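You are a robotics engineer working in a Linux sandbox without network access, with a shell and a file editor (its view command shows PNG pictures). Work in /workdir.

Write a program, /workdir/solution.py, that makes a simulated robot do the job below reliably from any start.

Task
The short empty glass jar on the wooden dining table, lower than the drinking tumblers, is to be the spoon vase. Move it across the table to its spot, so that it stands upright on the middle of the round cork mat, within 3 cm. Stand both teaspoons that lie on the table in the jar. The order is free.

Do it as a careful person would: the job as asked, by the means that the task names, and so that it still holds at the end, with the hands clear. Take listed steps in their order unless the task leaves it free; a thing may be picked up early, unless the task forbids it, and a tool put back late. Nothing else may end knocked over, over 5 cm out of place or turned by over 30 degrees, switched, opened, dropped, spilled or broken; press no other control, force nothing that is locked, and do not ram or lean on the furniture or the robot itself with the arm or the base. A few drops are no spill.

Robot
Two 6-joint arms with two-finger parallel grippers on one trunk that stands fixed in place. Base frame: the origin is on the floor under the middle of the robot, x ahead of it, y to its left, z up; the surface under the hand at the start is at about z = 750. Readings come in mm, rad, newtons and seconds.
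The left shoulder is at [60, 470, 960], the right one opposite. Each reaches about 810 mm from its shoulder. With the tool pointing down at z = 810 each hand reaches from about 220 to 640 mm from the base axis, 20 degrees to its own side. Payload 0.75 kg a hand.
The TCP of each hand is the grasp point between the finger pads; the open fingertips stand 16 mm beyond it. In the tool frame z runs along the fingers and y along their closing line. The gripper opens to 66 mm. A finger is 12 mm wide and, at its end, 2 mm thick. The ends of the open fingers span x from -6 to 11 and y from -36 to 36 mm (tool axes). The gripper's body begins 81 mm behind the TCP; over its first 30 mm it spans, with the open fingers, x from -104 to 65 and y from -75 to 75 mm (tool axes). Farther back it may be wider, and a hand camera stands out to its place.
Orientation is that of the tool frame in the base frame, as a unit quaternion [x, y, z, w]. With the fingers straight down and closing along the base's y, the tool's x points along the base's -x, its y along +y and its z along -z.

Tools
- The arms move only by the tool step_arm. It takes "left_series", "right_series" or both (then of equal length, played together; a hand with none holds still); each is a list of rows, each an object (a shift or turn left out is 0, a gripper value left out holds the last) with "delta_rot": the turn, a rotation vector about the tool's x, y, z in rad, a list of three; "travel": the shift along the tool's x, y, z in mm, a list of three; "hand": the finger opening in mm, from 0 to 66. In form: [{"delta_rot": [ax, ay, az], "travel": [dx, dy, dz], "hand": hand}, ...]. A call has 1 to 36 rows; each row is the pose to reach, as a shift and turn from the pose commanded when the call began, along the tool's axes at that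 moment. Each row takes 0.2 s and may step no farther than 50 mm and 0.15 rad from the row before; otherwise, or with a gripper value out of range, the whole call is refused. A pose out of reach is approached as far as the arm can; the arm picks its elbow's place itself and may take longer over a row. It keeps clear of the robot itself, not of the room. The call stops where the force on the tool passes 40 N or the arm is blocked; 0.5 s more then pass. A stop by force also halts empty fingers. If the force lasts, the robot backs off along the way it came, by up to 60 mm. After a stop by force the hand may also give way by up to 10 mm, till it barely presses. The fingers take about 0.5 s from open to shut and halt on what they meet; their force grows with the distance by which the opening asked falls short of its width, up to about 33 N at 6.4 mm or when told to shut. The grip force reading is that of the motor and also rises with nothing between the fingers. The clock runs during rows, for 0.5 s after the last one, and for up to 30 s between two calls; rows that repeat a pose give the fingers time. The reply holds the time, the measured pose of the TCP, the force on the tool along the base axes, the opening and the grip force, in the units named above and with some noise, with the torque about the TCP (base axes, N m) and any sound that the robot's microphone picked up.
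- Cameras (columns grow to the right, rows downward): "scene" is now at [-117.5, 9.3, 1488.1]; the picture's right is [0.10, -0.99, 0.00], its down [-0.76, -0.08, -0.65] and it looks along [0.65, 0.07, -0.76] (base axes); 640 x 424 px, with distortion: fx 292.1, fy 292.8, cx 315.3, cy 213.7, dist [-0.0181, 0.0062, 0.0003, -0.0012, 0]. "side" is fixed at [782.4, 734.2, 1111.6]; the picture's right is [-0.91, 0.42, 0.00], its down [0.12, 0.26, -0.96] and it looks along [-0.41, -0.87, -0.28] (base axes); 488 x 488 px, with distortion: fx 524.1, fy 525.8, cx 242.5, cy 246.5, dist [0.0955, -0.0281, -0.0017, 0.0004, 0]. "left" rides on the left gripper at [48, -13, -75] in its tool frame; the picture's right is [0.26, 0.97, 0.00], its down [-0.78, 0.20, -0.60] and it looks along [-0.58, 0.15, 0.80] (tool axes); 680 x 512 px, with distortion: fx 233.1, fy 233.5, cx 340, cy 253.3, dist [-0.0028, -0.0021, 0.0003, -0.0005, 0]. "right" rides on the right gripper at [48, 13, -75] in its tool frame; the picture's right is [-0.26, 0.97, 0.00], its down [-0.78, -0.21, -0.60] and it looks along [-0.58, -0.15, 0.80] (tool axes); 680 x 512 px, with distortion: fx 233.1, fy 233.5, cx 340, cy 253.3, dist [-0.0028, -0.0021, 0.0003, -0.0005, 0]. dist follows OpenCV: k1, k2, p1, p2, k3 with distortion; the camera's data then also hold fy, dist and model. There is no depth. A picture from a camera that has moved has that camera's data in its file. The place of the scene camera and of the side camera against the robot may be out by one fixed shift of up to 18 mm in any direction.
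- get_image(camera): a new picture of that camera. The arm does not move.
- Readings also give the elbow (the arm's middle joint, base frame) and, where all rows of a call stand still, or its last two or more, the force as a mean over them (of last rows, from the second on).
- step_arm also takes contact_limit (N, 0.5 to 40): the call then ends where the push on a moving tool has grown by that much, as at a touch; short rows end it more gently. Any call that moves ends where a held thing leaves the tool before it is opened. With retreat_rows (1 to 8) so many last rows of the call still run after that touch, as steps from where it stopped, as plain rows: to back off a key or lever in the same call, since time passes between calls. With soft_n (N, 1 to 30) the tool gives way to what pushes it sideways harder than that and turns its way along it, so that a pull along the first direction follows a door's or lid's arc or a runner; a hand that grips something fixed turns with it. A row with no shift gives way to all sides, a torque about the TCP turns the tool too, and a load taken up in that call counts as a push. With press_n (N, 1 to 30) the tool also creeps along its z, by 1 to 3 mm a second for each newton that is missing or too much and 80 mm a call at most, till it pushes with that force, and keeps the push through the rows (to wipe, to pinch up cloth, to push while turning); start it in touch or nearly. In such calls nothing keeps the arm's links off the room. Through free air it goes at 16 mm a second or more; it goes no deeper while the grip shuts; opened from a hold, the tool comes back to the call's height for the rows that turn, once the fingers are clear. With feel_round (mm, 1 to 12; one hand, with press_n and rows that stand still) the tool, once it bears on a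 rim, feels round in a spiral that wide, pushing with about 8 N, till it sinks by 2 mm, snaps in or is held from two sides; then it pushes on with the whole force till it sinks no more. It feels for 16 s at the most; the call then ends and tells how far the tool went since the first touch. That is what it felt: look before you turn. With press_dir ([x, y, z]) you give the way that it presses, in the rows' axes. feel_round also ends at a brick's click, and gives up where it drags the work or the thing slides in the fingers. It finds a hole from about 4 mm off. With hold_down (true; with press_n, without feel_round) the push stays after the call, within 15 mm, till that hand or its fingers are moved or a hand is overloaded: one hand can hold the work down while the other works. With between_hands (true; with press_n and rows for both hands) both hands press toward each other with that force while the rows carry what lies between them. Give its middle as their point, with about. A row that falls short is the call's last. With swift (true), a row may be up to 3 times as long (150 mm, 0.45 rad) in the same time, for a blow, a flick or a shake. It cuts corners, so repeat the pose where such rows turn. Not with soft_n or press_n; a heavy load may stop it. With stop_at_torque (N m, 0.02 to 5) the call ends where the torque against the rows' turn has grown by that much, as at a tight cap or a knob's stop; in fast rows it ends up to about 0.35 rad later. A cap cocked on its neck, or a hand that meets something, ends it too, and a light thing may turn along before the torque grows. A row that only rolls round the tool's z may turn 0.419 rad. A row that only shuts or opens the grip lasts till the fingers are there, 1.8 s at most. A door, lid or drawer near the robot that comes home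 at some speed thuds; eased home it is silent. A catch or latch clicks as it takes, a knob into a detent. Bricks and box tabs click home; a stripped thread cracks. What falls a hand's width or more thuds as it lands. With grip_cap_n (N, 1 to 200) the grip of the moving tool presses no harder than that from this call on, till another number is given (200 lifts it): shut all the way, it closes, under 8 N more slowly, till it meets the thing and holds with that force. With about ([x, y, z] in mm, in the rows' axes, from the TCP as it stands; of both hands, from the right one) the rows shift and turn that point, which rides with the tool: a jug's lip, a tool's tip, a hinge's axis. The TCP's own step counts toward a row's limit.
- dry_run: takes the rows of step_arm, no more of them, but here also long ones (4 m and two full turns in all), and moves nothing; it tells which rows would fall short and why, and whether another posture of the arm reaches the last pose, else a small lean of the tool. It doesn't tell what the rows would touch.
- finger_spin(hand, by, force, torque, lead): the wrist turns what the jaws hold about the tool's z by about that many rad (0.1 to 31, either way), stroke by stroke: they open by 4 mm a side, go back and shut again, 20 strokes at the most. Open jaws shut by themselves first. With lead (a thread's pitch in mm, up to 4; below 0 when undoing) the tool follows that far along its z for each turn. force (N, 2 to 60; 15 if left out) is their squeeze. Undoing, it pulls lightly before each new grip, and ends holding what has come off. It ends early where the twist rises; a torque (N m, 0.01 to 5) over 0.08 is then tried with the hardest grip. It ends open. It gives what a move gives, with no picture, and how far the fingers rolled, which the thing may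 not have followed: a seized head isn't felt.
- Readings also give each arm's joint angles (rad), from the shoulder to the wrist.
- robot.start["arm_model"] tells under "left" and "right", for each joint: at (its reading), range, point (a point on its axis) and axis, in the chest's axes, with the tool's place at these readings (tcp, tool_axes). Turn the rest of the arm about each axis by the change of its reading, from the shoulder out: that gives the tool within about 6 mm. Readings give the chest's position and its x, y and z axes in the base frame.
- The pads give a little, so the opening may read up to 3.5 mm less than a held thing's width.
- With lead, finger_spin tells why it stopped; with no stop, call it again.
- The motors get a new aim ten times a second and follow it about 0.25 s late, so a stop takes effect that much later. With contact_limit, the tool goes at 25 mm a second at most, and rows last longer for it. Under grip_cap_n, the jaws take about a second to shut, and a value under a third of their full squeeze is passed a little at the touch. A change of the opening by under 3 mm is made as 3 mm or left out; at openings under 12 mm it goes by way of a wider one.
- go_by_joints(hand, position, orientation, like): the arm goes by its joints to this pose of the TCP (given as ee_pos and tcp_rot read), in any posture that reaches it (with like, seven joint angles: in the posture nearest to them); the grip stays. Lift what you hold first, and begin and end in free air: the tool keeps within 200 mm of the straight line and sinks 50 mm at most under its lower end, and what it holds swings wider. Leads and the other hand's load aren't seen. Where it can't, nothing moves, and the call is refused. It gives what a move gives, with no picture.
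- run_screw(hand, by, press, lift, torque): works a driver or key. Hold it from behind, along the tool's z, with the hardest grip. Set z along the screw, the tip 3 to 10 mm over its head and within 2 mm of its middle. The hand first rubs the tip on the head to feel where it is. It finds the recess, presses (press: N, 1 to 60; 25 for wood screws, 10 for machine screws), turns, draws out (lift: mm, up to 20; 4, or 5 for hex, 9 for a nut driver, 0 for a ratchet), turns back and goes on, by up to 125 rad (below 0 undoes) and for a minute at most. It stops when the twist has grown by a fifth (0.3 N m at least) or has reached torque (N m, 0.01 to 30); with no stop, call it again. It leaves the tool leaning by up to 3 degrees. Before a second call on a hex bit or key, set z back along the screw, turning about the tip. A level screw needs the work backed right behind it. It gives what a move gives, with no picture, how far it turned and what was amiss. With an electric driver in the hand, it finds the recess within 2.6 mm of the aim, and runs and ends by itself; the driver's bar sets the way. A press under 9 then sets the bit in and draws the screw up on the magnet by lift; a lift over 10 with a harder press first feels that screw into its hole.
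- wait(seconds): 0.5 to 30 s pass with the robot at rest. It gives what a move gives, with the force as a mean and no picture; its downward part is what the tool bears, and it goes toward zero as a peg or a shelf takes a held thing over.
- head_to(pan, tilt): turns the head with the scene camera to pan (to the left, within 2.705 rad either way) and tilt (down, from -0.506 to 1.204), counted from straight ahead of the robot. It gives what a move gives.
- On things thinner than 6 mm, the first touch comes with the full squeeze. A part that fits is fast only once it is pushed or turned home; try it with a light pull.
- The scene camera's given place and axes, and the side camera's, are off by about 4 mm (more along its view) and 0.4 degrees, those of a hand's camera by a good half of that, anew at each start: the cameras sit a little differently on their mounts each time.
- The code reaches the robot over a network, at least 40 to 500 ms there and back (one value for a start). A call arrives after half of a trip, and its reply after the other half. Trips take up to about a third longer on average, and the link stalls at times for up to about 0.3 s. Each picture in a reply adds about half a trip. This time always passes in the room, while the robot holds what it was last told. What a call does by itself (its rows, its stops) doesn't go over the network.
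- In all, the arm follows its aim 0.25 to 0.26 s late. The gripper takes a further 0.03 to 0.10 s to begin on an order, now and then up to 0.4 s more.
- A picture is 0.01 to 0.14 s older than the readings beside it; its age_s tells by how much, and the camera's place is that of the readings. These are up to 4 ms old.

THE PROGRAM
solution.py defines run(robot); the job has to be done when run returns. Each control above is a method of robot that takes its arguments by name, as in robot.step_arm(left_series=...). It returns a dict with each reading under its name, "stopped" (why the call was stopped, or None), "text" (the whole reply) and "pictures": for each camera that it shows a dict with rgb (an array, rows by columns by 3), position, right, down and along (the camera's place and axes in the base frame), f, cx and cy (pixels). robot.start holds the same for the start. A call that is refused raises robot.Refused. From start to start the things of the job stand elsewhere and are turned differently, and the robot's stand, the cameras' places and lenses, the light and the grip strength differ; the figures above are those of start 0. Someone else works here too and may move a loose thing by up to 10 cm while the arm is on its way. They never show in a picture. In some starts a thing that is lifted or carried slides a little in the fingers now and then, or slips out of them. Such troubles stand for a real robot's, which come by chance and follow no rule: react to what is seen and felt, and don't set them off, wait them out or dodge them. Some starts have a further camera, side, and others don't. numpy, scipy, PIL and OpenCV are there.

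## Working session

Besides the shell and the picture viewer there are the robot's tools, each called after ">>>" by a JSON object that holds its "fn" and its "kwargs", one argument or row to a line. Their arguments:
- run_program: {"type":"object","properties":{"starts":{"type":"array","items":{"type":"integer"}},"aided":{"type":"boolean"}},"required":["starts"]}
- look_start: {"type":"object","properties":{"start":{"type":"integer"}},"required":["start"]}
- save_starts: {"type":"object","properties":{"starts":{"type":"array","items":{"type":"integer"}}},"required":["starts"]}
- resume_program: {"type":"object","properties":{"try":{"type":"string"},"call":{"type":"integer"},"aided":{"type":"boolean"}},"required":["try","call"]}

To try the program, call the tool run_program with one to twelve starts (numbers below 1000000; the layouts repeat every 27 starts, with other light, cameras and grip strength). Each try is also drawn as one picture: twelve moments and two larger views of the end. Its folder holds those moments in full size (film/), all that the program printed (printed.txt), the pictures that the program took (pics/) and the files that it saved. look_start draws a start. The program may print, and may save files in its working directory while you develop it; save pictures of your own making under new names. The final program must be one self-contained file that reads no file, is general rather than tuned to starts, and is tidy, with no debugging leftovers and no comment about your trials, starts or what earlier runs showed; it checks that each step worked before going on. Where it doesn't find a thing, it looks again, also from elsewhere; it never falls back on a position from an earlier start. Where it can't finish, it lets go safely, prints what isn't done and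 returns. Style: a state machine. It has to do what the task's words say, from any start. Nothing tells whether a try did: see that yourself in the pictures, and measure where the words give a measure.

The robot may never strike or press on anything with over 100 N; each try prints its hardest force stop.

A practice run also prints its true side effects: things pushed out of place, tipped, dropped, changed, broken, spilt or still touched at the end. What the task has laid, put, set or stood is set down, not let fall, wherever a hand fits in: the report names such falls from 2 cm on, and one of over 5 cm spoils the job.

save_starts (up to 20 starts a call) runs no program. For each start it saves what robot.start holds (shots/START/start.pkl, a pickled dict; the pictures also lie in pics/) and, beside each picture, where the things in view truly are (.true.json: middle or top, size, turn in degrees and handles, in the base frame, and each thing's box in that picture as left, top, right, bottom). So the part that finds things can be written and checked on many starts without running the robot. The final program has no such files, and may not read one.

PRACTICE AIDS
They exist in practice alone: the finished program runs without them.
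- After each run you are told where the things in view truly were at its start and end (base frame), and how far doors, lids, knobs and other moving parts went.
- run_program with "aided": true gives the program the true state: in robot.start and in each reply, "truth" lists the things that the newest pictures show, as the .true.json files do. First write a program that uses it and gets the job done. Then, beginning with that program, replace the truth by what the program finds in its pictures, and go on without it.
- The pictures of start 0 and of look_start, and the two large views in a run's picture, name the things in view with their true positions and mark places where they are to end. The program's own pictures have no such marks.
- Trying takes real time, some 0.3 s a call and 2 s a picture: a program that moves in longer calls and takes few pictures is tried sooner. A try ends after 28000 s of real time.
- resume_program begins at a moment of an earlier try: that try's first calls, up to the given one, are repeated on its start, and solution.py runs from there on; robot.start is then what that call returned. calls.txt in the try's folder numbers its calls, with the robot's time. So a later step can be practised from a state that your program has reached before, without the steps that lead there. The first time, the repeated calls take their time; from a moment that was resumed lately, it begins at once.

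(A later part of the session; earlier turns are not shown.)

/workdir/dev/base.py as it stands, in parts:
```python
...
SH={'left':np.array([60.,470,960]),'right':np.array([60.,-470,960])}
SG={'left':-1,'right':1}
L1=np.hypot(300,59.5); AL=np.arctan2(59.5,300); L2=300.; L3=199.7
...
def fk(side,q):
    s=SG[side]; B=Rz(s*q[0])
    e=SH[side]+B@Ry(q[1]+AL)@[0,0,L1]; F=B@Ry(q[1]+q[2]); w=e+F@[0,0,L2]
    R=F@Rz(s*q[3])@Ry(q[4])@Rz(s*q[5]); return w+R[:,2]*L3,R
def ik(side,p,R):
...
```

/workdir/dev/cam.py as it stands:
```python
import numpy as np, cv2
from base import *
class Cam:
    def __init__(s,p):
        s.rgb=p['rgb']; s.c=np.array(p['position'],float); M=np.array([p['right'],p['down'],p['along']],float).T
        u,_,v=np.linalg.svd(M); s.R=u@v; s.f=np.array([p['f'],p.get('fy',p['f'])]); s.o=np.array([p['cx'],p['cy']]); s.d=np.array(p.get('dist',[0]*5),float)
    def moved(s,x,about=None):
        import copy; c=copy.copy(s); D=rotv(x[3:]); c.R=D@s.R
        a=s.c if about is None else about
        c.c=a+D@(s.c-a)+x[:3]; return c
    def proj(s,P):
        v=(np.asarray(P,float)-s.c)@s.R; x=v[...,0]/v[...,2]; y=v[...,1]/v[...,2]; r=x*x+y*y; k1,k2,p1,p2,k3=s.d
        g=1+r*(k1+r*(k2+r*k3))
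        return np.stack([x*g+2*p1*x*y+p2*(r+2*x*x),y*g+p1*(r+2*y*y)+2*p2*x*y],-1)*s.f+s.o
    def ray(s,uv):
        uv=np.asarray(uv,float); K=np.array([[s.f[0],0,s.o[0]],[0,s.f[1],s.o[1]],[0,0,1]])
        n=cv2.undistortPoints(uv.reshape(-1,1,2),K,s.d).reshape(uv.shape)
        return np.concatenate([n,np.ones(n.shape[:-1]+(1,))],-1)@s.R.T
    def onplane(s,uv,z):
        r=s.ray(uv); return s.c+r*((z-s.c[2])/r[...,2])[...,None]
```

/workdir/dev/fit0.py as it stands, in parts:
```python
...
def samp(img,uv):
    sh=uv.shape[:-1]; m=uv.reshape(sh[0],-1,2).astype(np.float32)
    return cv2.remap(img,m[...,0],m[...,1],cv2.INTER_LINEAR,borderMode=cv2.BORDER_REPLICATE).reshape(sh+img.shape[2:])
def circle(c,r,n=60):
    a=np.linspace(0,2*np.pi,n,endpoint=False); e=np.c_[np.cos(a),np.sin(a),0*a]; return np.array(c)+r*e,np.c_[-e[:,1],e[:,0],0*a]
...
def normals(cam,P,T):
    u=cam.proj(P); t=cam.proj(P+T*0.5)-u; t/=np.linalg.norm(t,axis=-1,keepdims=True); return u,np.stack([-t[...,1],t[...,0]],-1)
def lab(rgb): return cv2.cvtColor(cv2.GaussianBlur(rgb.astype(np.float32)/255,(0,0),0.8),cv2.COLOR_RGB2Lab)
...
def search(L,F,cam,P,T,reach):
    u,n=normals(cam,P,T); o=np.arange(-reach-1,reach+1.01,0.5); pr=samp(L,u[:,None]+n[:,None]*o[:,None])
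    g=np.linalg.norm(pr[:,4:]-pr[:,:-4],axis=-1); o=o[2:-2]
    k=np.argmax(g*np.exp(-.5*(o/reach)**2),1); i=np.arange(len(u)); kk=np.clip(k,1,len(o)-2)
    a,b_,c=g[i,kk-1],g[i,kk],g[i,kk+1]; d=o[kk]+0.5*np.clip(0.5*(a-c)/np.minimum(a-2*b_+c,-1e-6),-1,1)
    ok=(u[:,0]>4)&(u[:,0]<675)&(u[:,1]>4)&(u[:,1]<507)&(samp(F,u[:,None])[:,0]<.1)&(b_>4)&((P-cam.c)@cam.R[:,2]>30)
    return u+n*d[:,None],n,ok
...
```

View /workdir/v/a.jpg

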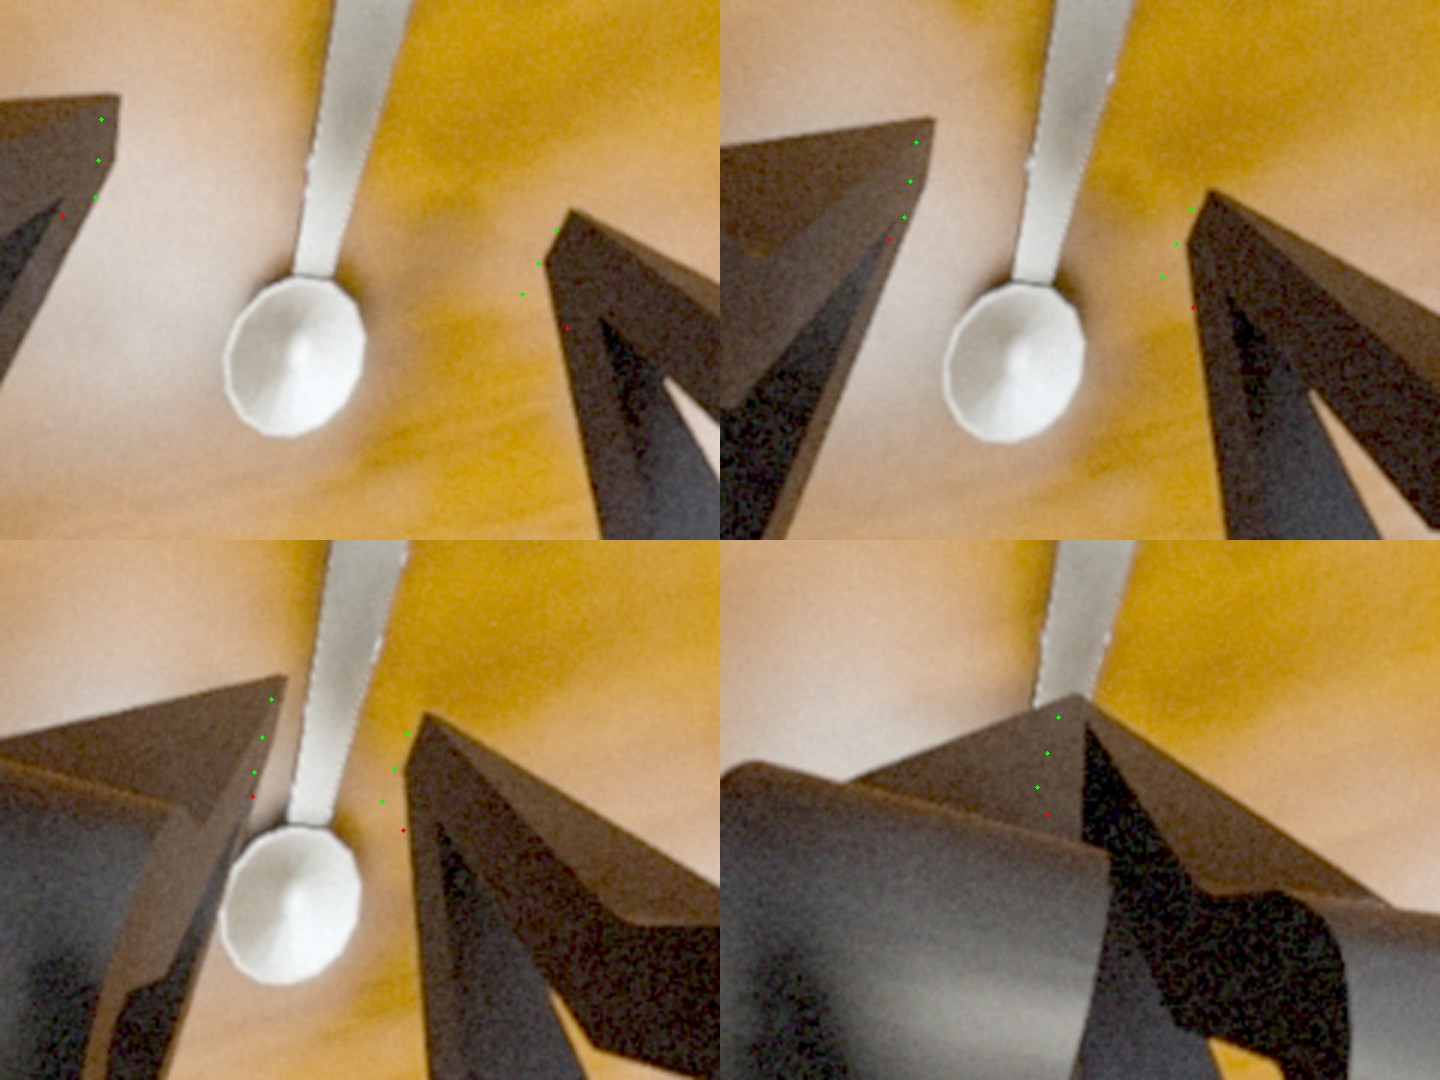

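```bash
cd /workdir; cat > dev/fing.py <<'E'
from fit0 import *
def model(g,w):
    xa,xb,xc,xd,t,e,z=g; P=[];T=[]
    for s in(-1,1):
        A=np.array([xa,s*(w+e),z]);B=np.array([xb,s*(w+e),z]);C=np.array([xc,s*(w+e),-10]);D=np.array([xd,s*(w+t),-10]); A2=A+[0,s*1,0]
        for a,b,ks in((A,B,(.25,.5,.75)),(B,C,np.linspace(.1,1,6)),(A2,D,np.linspace(.1,1,6))):
            for k in ks: P.append(a+(b-a)*k); T.append((b-a)/np.linalg.norm(b-a))
    return np.array(P),np.array(T)
D=[]
for s in range(30):
    st=pickle.load(open(f'shots/{s}/start.pkl','rb'))
    for h in('left','right'):
        c=Cam(st['pictures'][h]); R=Rot.from_quat(st[h+'_tcp_rot']).as_matrix(); t=np.array(st[h+'_ee_pos'])
        if s<3: print(h,(R.T@(c.c-t)).round(1),(R.T@c.R).T.round(4).ravel())
        sg=-SG[h]; c.c=np.array([48,-13*sg,-75.]); M=np.array([[.2565*sg,.9665,0],[-.776,.206*sg,-.596],[-.576,.153*sg,.803]]).T; u,_,v=np.linalg.svd(M); c.R=u@v
        D.append([c,lab(c.rgb),h])
g=np.array([8,0,-5,10,14,0,16.]); X=np.zeros((len(D),3)); F=np.zeros((512,680),np.float32)
for reach in(12,9,6,4,3,2):
    M=[search(L,F,c.moved(np.r_[x,0,0,0]),*model(g,33),reach) for (c,L,h),x in zip(D,X)]
    def res(v):
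        P,_=model(v[:7],33); X=v[7:].reshape(-1,3)
        return np.concatenate([((c.proj(P-x)-m)*n).sum(1)*ok for (c,L,h),x,(m,n,ok) in zip(D,X,M)]+[X.ravel()/30,X.mean(0)*10,[(v[6]-16)*3,v[5]*3]])
    r=least_squares(res,np.r_[g,X.ravel()],loss='soft_l1',f_scale=.5,max_nfev=12); g=r.x[:7]; X=r.x[7:].reshape(-1,3); print(g,np.median(abs(r.fun)))
print(X[0::2].mean(0),X[1::2].mean(0),X.std(0)); print(r.fun[:30*len(D)].reshape(len(D),30)[0::2].mean(0).round(1)); print(X[:10].round(1))
E
PYTHONPATH=dev python3 dev/fing.py
```

```text
Traceback (most recent call last):
  File "/workdir/dev/fing.py", line 1, in <module>
    from fit0 import *
  File "/workdir/dev/fit0.py", line 1, in <module>
    from cam import *
  File "/workdir/dev/cam.py", line 1, in <module>
    import numpy as np, cv2
ModuleNotFoundError: No module named 'cv2'
```

```bash
cd /workdir; echo $PYTHONPATH; python3 dev/fing.py
```

```text
left [ 47.3 -12.3 -73.9] [ 0.256  0.967 -0.    -0.777  0.206 -0.595 -0.575  0.153  0.804]
right [ 47.6  12.4 -74.8] [-0.256  0.967  0.002 -0.776 -0.204 -0.597 -0.576 -0.155  0.803]
left [ 47.6 -13.  -74.3] [ 0.257  0.967  0.001 -0.775  0.206 -0.597 -0.577  0.153  0.802]
right [ 47.9  12.4 -74.6] [-0.257  0.967 -0.001 -0.774 -0.206 -0.598 -0.578 -0.152  0.801]
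left [ 47.7 -12.3 -74.2] [ 0.258  0.966 -0.002 -0.776  0.206 -0.596 -0.576  0.155  0.803]
right [ 47.1  12.4 -74.8] [-0.257  0.967 -0.    -0.777 -0.207 -0.595 -0.575 -0.152  0.804]
[ 8.769 -1.305 -6.372 13.693 14.089  0.29  17.083] 0.39340972704085647
[ 9.134 -0.662 -5.692 14.502 11.743 -0.072 16.021] 0.22495742798467155
[ 9.137 -0.697 -5.626 14.415 12.001 -0.073 16.023] 0.22123879271911387
[ 9.135 -0.7   -5.624 14.423 11.979 -0.073 16.023] 0.22455282916773636
[ 9.134 -0.7   -5.612 14.419 11.995 -0.073 16.023] 0.23011233153933786
[ 9.135 -0.697 -5.619 14.422 11.985 -0.074 16.023] 0.2298167851511042
[-0.004  0.559  0.041] [ 0.004 -0.402 -0.045] [1.658 1.404 2.2  ]
[ 0.8  0.8  0.9  0.6  0.2 -0.3 -0.7 -1.2 -1.6 -0.1  0.  -0.  -0.  -0.   0.   0.3  0.3  0.3  0.2  0.  -0.1 -0.2 -0.3 -0.6 -0.2 -0.1  0.  -0.   0.   0.1]
[[ 1.3 -1.   0.2]
 [ 1.   0.7 -0.6]
 [-0.1  5.5 -0.4]
 [ 0.  -0.3  1.5]
 [-0.3 -0.9 -1. ]
 [-2.9 -1.2  2.4]
 [ 0.5  0.8 -2.1]
 [-1.3 -1.4  0.4]
 [ 1.9  0.   2. ]
 [ 3.2 -0.3 -3. ]]
```

```bash
cd /workdir; cat > dev/prof.py <<'E'
from fit0 import *
O=pickle.load(open('dev/poses.pkl','rb')); LG={s:pickle.load(open(f'runs/004_start{s}/log.pkl','rb')) for s in(3,4,16,22)}
S=np.array([1,1,1,.01745,.01745,.01745])
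def jarpts(eye,c,prof):
    r,z=np.array(prof).T; d=eye[:2]-c[:2]; D=np.hypot(*d); a0=np.arctan2(d[1],d[0]); m=np.diff(r)/np.diff(z)
    ph=np.r_[0,np.arccos(np.clip((r[:-1]+m*(eye[2]-c[2]-z[:-1]))/D,-1,1))]; P=[];K=[]
    def pt(r,z,a): return c+[r*np.cos(a0+a),r*np.sin(a0+a),z]
    T=[]
    def add(k,f,n):
        for t in (np.arange(n)+.5)/n:
            for s in(-1,1):
                a=f(t); b=f(t+.01); p=pt(a[0],a[1],s*a[2]); q=pt(b[0],b[1],s*b[2]); P.append(p); T.append(s*(q-p)/(1e-9+np.linalg.norm(q-p))); K.append(k)
    add(0,lambda t:(r[0],z[0],t*ph[1]),3); add(0,lambda t:(r[1],z[1],ph[1]+t*(ph[2]-ph[1])),4)
    for k,n in((1,8),(2,3),(3,3)): add(k,lambda t:(r[k]+t*(r[k+1]-r[k]),z[k]+t*(z[k+1]-z[k]),ph[k+1]),n)
    add(4,lambda t:(r[4],z[4],ph[4]+t*(np.pi-ph[4])),8); add(5,lambda t:(r[4],z[4],t*ph[4]),4)
    return np.array(P),np.array(T),np.array(K)
V=[]
for o in O:
    e=LG[o['s']][o['i']]
    if o['tag']!='jar' or o['rms']>.85: continue
    c=Cam(e['reply']['pictures']['right']).moved(o['x']*S,o['tcp']); j=[t['centre'] for t in e['reply']['truth'] if 'jar' in t['name']]
    if j: V.append((c,np.r_[j[0][:2],750.]))
if __name__=='__main__':
  prof=[(31,0),(33.3,4),(33.3,62),(28,73),(28,88)]; ims=[]
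  for c,j in V[1:5]+V[6:10]:
    P,T,K=jarpts(c.c,j,prof); u=c.proj(P); m=((u.min(0)+u.max(0))/2).round(); R=int((u.max(0)-u.min(0)).max()*.58); k=225/R
    im=cv2.resize(cv2.getRectSubPix(c.rgb[...,::-1].copy(),(2*R+1,2*R+1),tuple(m)),(450,450),interpolation=cv2.INTER_CUBIC)
    im=np.clip((im.astype(float)-im.mean((0,1)))*1.8+im.mean((0,1)),0,255).astype(np.uint8)
    for p in u: cv2.circle(im,tuple(((p-m)*450/(2*R+1)+224.5).round().astype(int)),1,(0,255,0),-1)
    ims.append(im)
  cv2.imwrite('v/a.jpg',np.vstack([np.hstack(ims[:4]),np.hstack(ims[4:])]),[1,90])
E
python3 dev/prof.py
```

```text
(no output)
```

View /workdir/v/a.jpg

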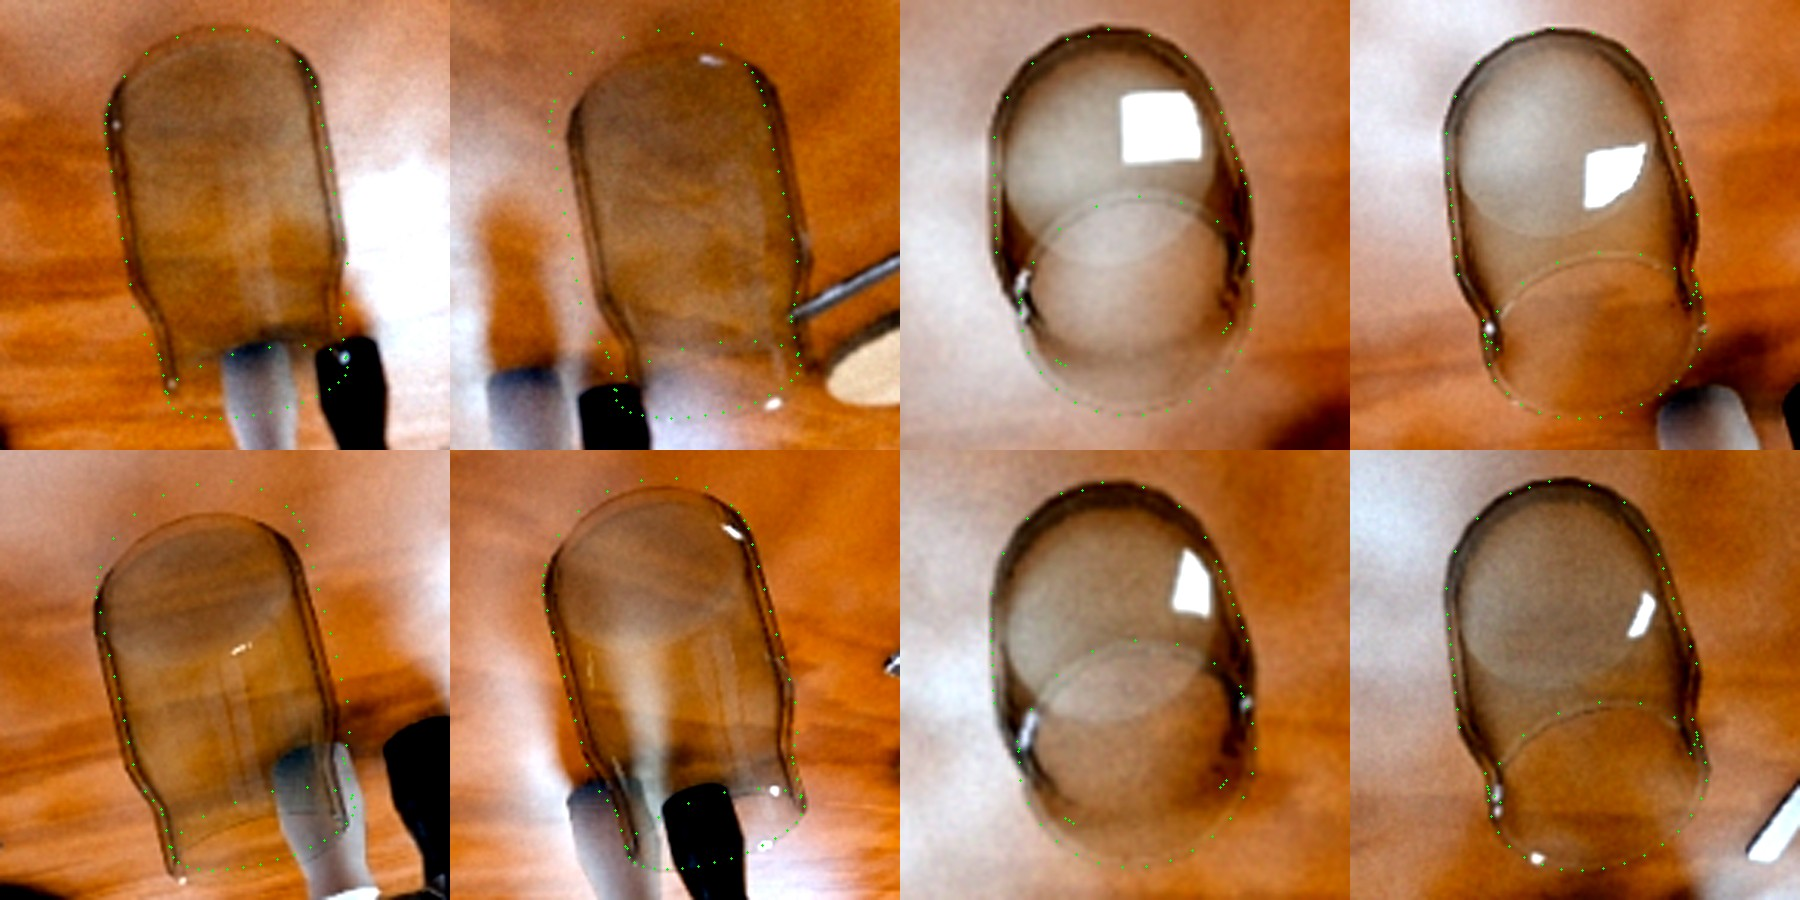

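```bash
cd /workdir; cat > /tmp/t.py <<'E'
import sys; sys.path.insert(0,'dev')
from prof import *
def prof(g): return [(g[0],0),(33.3,g[1]),(33.3,g[2]),(g[3],g[4]),(g[3],88)]
g=np.array([31,4,62,28,73.]); X=np.zeros((len(V),6))
LL=[np.log(cv2.GaussianBlur(c.rgb.astype(np.float32),(0,0),.8).mean(-1)+10) for c,j in V]
def meas(k,reach):
    c,j=V[k]; c=c.moved(X[k]*S,j); P,T,K=jarpts(c.c,j,prof(g)); u,n=normals(c,P,T)
    out=np.sign(((u-c.proj(j+[0,0,44]))*n).sum(1)); n=n*out[:,None]
    o=np.arange(-reach-1,reach+1.01,.25); pr=samp(LL[k],u[:,None]+n[:,None]*o[:,None]); d=pr[:,8:]-pr[:,:-8]; r=abs(2*pr[:,4:-4]-pr[:,8:]-pr[:,:-8]); o=o[4:-4]
    d[K>=4]=r[K>=4]*2; i=np.argmax(d*np.exp(-.5*(o/reach)**2),1); return u+n*o[i][:,None],n,(d.max(1)>.04),K
for reach in(8,8,5,3,3,2):
    M=[meas(k,reach) for k in range(len(V))]
    for k,((c,j),(m,n,ok,K)) in enumerate(zip(V,M)):
        P=jarpts(c.c,j,prof(g))[0]; w=ok*(K<4 if reach>4 else 1)
        X[k]=least_squares(lambda x:np.r_[((c.moved(x*S,j).proj(P)-m)*n).sum(1)*w,x/[5,5,5,.5,.5,.5]],X[k],loss='soft_l1',f_scale=.5).x
    if reach<6:
        C=[c.moved(x*S,j) for (c,j),x in zip(V,X)]
        r=least_squares(lambda g:np.concatenate([((c.proj(jarpts(c.c,j,prof(g))[0])-m)*n).sum(1)*ok for c,(_,j),(m,n,ok,K) in zip(C,V,M)]),g,loss='cauchy',f_scale=.5,max_nfev=8); g=r.x
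        KK=np.concatenate([m[3] for m in M]); print(g,[np.median(r.fun[(KK==k)&(r.fun!=0)]).round(2) for k in range(6)],[np.median(abs(r.fun[(KK==k)&(r.fun!=0)])).round(2) for k in range(6)])
print(np.median(X,0))
for h in('right','left'):
  for s in LG:
    E=[];prev=None
    for e in LG[s]:
        r=e['reply']
        if 't' not in r: continue
        q=np.delete(r[h+'_joint angles'],2); qc=min(ik(h,*e['cmd'][h]),key=lambda a:np.abs(a-q).sum())
        if prev is not None and abs(qc-prev).max()>.02:
            p,R=fk(h,q); w=p-R[:,2]*150; rr=np.hypot(*(w-SH[h])[:2]); re=rr-L1*np.sin(q[1]+AL)
            E.append(np.r_[(q-qc)*1000,np.sign(qc-prev)*(abs(qc-prev)>.04),rr,re])
        prev=qc
    E=np.array(E); o=f'{h} {s}'
    for i in range(6):
        o+=f' | j{i+1}'+''.join(f' {E[E[:,6+i]==d,i].mean():.0f}±{E[E[:,6+i]==d,i].std():.0f}' for d in(1,-1) if (E[:,6+i]==d).any())
    print(o)
    if s==4 and h=='right': print(E[np.argsort(E[:,7]*1000+E[:,12])][:,[7,12,1,8,13,2]].round())
E
python3 /tmp/t.py
```

```text
/workdir/dev/fit0.py:14: RuntimeWarning: invalid value encountered in divide
  u=cam.proj(P); t=cam.proj(P+T*0.5)-u; t/=np.linalg.norm(t,axis=-1,keepdims=True); return u,np.stack([-t[...,1],t[...,0]],-1)
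Traceback (most recent call last):
  File "/tmp/t.py", line 15, in <module>
    X[k]=least_squares(lambda x:np.r_[((c.moved(x*S,j).proj(P)-m)*n).sum(1)*w,x/[5,5,5,.5,.5,.5]],X[k],loss='soft_l1',f_scale=.5).x
         ~~~~~~~~~~~~~^^^^^^^^^^^^^^^^^^^^^^^^^^^^^^^^^^^^^^^^^^^^^^^^^^^^^^^^^^^^^^^^^^^^^^^^^^^^^^^^^^^^^^^^^^^^^^^^^^^^^^^^^^^
ValueError: Residuals are not finite in the initial point.
```

```bash
cd /workdir; sed -i 's|t/=np.linalg.norm(t,axis=-1,keepdims=True)|t/=1e-9+np.linalg.norm(t,axis=-1,keepdims=True)|' dev/fit0.py; python3 /tmp/t.py
```

```text
[30.717  3.876 61.486 27.879 73.077] [np.float64(-0.01), np.float64(-0.23), np.float64(0.08), np.float64(-0.23), np.float64(0.77), np.float64(-0.04)] [np.float64(0.23), np.float64(0.44), np.float64(0.88), np.float64(0.52), np.float64(1.3), np.float64(1.45)]
[30.446  3.945 61.207 27.953 73.367] [np.float64(-0.04), np.float64(-0.29), np.float64(0.04), np.float64(-0.24), np.float64(0.22), np.float64(-0.02)] [np.float64(0.2), np.float64(0.44), np.float64(0.82), np.float64(0.51), np.float64(0.83), np.float64(0.64)]
[30.233  4.209 59.933 27.967 73.085] [np.float64(-0.04), np.float64(-0.32), np.float64(-0.06), np.float64(-0.28), np.float64(0.17), np.float64(-0.02)] [np.float64(0.21), np.float64(0.49), np.float64(0.84), np.float64(0.49), np.float64(0.69), np.float64(0.66)]
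[30.068  4.475 58.261 28.01  72.938] [np.float64(-0.0), np.float64(-0.26), np.float64(-0.08), np.float64(-0.23), np.float64(0.14), np.float64(-0.05)] [np.float64(0.18), np.float64(0.39), np.float64(0.6), np.float64(0.47), np.float64(0.51), np.float64(0.54)]
[ 2.146  0.695 -3.219 -0.06  -0.039 -0.001]
right 3 | j1 -2±0 3±1 | j2 -0±4 26±7 | j3 -3±2 14±3 | j4 -6±2 5±3 | j5 -5±3 11±3 | j6 -7±4 5±5
right 4 | j1 -3±2 4±1 | j2 0±2 30±6 | j3 -4±2 17±5 | j4 -11±2 4±1 | j5 -5±3 10±4 | j6 -9±6 6±5
[[ -1. 156.  22.   1. 240.  -5.]
 [ -1. 272.  27.  -1. 288.  14.]
 [ -1. 273.  25.   1. 290.  -4.]
 [ -1. 286.  29.   0. 310.  -1.]
 [ -1. 325.  32.   1. 265.  -5.]
 [ -1. 349.  34.   1. 275.  -1.]
 [ -1. 423.  41.   1. 297.  -6.]
 [ -0. 259.  27.   1. 286.  -7.]
 [  0. 370.  11.   0. 267.   1.]
 [ -0. 417.  40.   0. 295.  -0.]
 [  0. 417.  30.  -0. 296.  11.]
 [ -0. 420.  39.   0. 296.  -1.]
 [  1. 238.  -0.  -1. 200.  11.]
 [  1. 282.  -3.  -0. 262.  12.]
 [  1. 366.   2.  -1. 266.  15.]
 [  1. 423.   3.  -1. 275.  16.]
 [  1. 564.   0.  -1. 290.  27.]]
right 16 | j1 -4±0 3±1 | j2 -0±3 32±7 | j3 -3±4 14±1 | j4 -6±6 4±4 | j5 -5±5 7±2 | j6 -6±3 1±3
right 22 | j1 -4±1 4±2 | j2 1±7 27±8 | j3 -3±2 12±7 | j4 -7±3 10±5 | j5 -2±7 7±5 | j6 -3±10 5±2
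left 3 | j1 -3±1 5±1 | j2 4±0 34±6 | j3 -3±1 14±2 | j4 -18±0 5±0 | j5 -4±1 7±1 | j6 -2±3 7±5
left 4 | j1 -3±1 4±3 | j2 5±1 36±8 | j3 -2±1 17±3 | j4 -11±0 8±1 | j5 -4±4 5±3 | j6 -4±4 6±4
left 16 | j1 -4±1 6±1 | j2 3±2 31±6 | j3 -1±0 15±1 | j4 -13±0 5±7 | j5 -6±3 6±3 | j6 -7±4 5±5
left 22 | j1 -3±1 4±1 | j2 3±0 28±5 | j3 -2±2 16±2 | j4 -13±0 5±3 | j5 -1±1 5±4 | j6 -5±4 9±7
```

```bash
cd /workdir; cat > /tmp/t.py <<'E'
import sys; sys.path.insert(0,'dev')
from fit0 import *
ims=[]; seen={}
for s in(3,16):
    L=pickle.load(open(f'runs/004_start{s}/log.pkl','rb'))
    for e in L:
        for t in e['reply'].get('truth',[]): seen[t['name']]=(t.get('size'),t.get('foot_top_z'))
    c=Cam([e for e in L if e['tag']=='survey'][0]['reply']['pictures']['scene'])
    x,y=np.meshgrid(np.arange(1250,150,-2.),np.arange(850,-850,-2.),indexing='ij')
    im=samp(c.rgb,c.proj(np.stack([x,y,0*x+750],-1)))[...,::-1].copy()
    for k in range(200,1250,200): cv2.putText(im,str(k),(0,(1250-k)//2),0,.4,(0,255,0))
    for k in range(-800,850,200): cv2.putText(im,'|'+str(k),((850-k)//2,10),0,.4,(0,255,0))
    ims.append(im)
    if s==3: print(c.onplane([[320,v] for v in range(270,310,5)],833)[:,0], c.rgb[270:310:5,320].tolist())
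print(seen)
cv2.imwrite('v/a.jpg',np.hstack(ims),[1,90])
E
python3 /tmp/t.py
```

```text
[286.096 272.644 259.5   246.654 234.095 221.814 209.801 198.046] [[192, 137, 99], [195, 143, 107], [202, 153, 118], [205, 153, 116], [204, 152, 116], [207, 155, 117], [203, 148, 108], [195, 127, 70]]
{'empty jelly jar': ([68.0, 66.0, 88.0], [750.0, 838.0]), 'cork trivet': ([150.0, 150.0, 12.0], [750.0, 762.0]), 'teaspoon': ([144.0, 29.0, 7.0], [750.0, 757.0]), 'pepper shaker': ([44.0, 44.0, 85.0], [750.0, 835.0]), 'salt shaker': ([44.0, 44.0, 85.0], [750.0, 835.0]), 'napkin': (None, None), 'fork': ([190.0, 22.0, 4.0], [750.0, 754.0]), 'tumbler': ([68.0, 66.0, 115.0], [750.0, 865.0]), 'supper plate': ([230.0, 230.0, 22.0], [750.0, 772.0]), 'window stand': ([920.0, 480.0, 780.0], [0.0, 780.0])}
```

View /workdir/v/a.jpg

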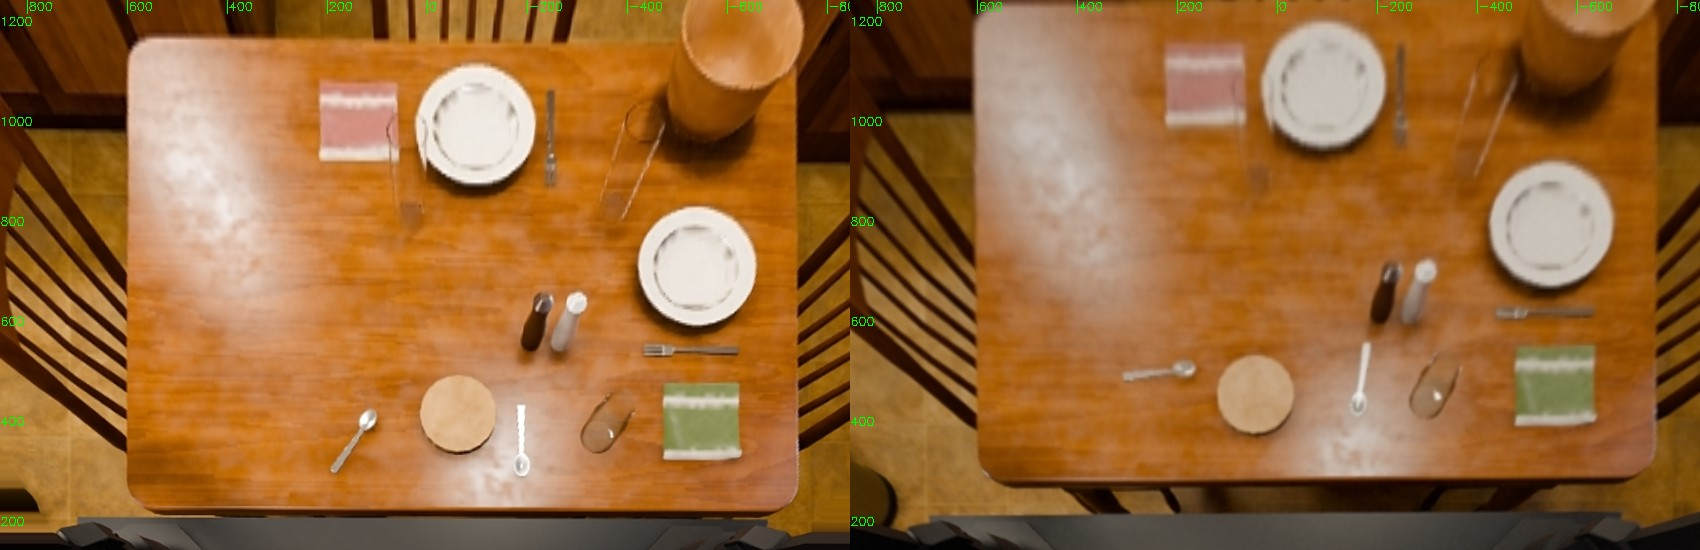

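```bash
cd /workdir; cat > /tmp/t.py <<'E'
import sys; sys.path.insert(0,'dev')
from fit0 import *
p=pickle.load(open('shots/2/start.pkl','rb'))['pictures']['left']; c=Cam(p); sg=1
c.c=np.array([47.6-.3,-12.4-.9,-74.4-1]); M=np.array([[.2565*sg,.9665,0],[-.776,.206*sg,-.596],[-.576,.153*sg,.803]]).T; u,_,v=np.linalg.svd(M); c.R=u@v
def tri(s,obs):
    r=least_squares(lambda x:np.concatenate([c.proj(x+[0,s*w,0])-uv for w,uv in obs]),[10,s*20,-30]); print(r.x.round(1),r.fun.round(1))
tri(-1,[(20,(300,190)),(0,(350,202))])
tri(-1,[(20,(175,207)),(0,(268,231))])
tri(-1,[(20,(80,190)),(0,(235,224))])
tri(-1,[(20,(0,250)),(0,(192,318))])
tri(-1,[(33,(150,422)),(20,(210,428))])
tri(1,[(33,(590,302)),(20,(530,292)),(0,(440,275))])
tri(1,[(20,(590,305)),(0,(500,288))])
tri(1,[(20,(650,370)),(0,(549,362))])
tri(1,[(33,(465,450)),(20,(422,447)),(0,(352,440))])
E
python3 /tmp/t.py
```

```text
[10.6  0.5 11.2] [ 0.1 -0.2 -0.1  0.2]
[ 16.6 -22.1 -29.3] [-0.4  1.7  0.4 -1.8]
[ 27.2 -23.7 -45.6] [-0.   0.2  0.  -0.2]
[ 22.8 -24.5 -56.6] [ -2.9  16.3   3.  -18.1]
[-23.7  -6.  -55.9] [-0.   0.2  0.  -0.2]
[ 25.4  10.7 -44.3] [-2.9  2.3  3.4  0.7 -0.6 -2.6]
[ 26.3  21.5 -46. ] [-0.2  1.2  0.2 -1.1]
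[ 23.6  25.  -57.2] [-0.6  4.1  0.6 -3.7]
[-23.8   8.7 -56. ] [-0.3 -0.1  0.5 -0.5 -0.2  0.6]
```

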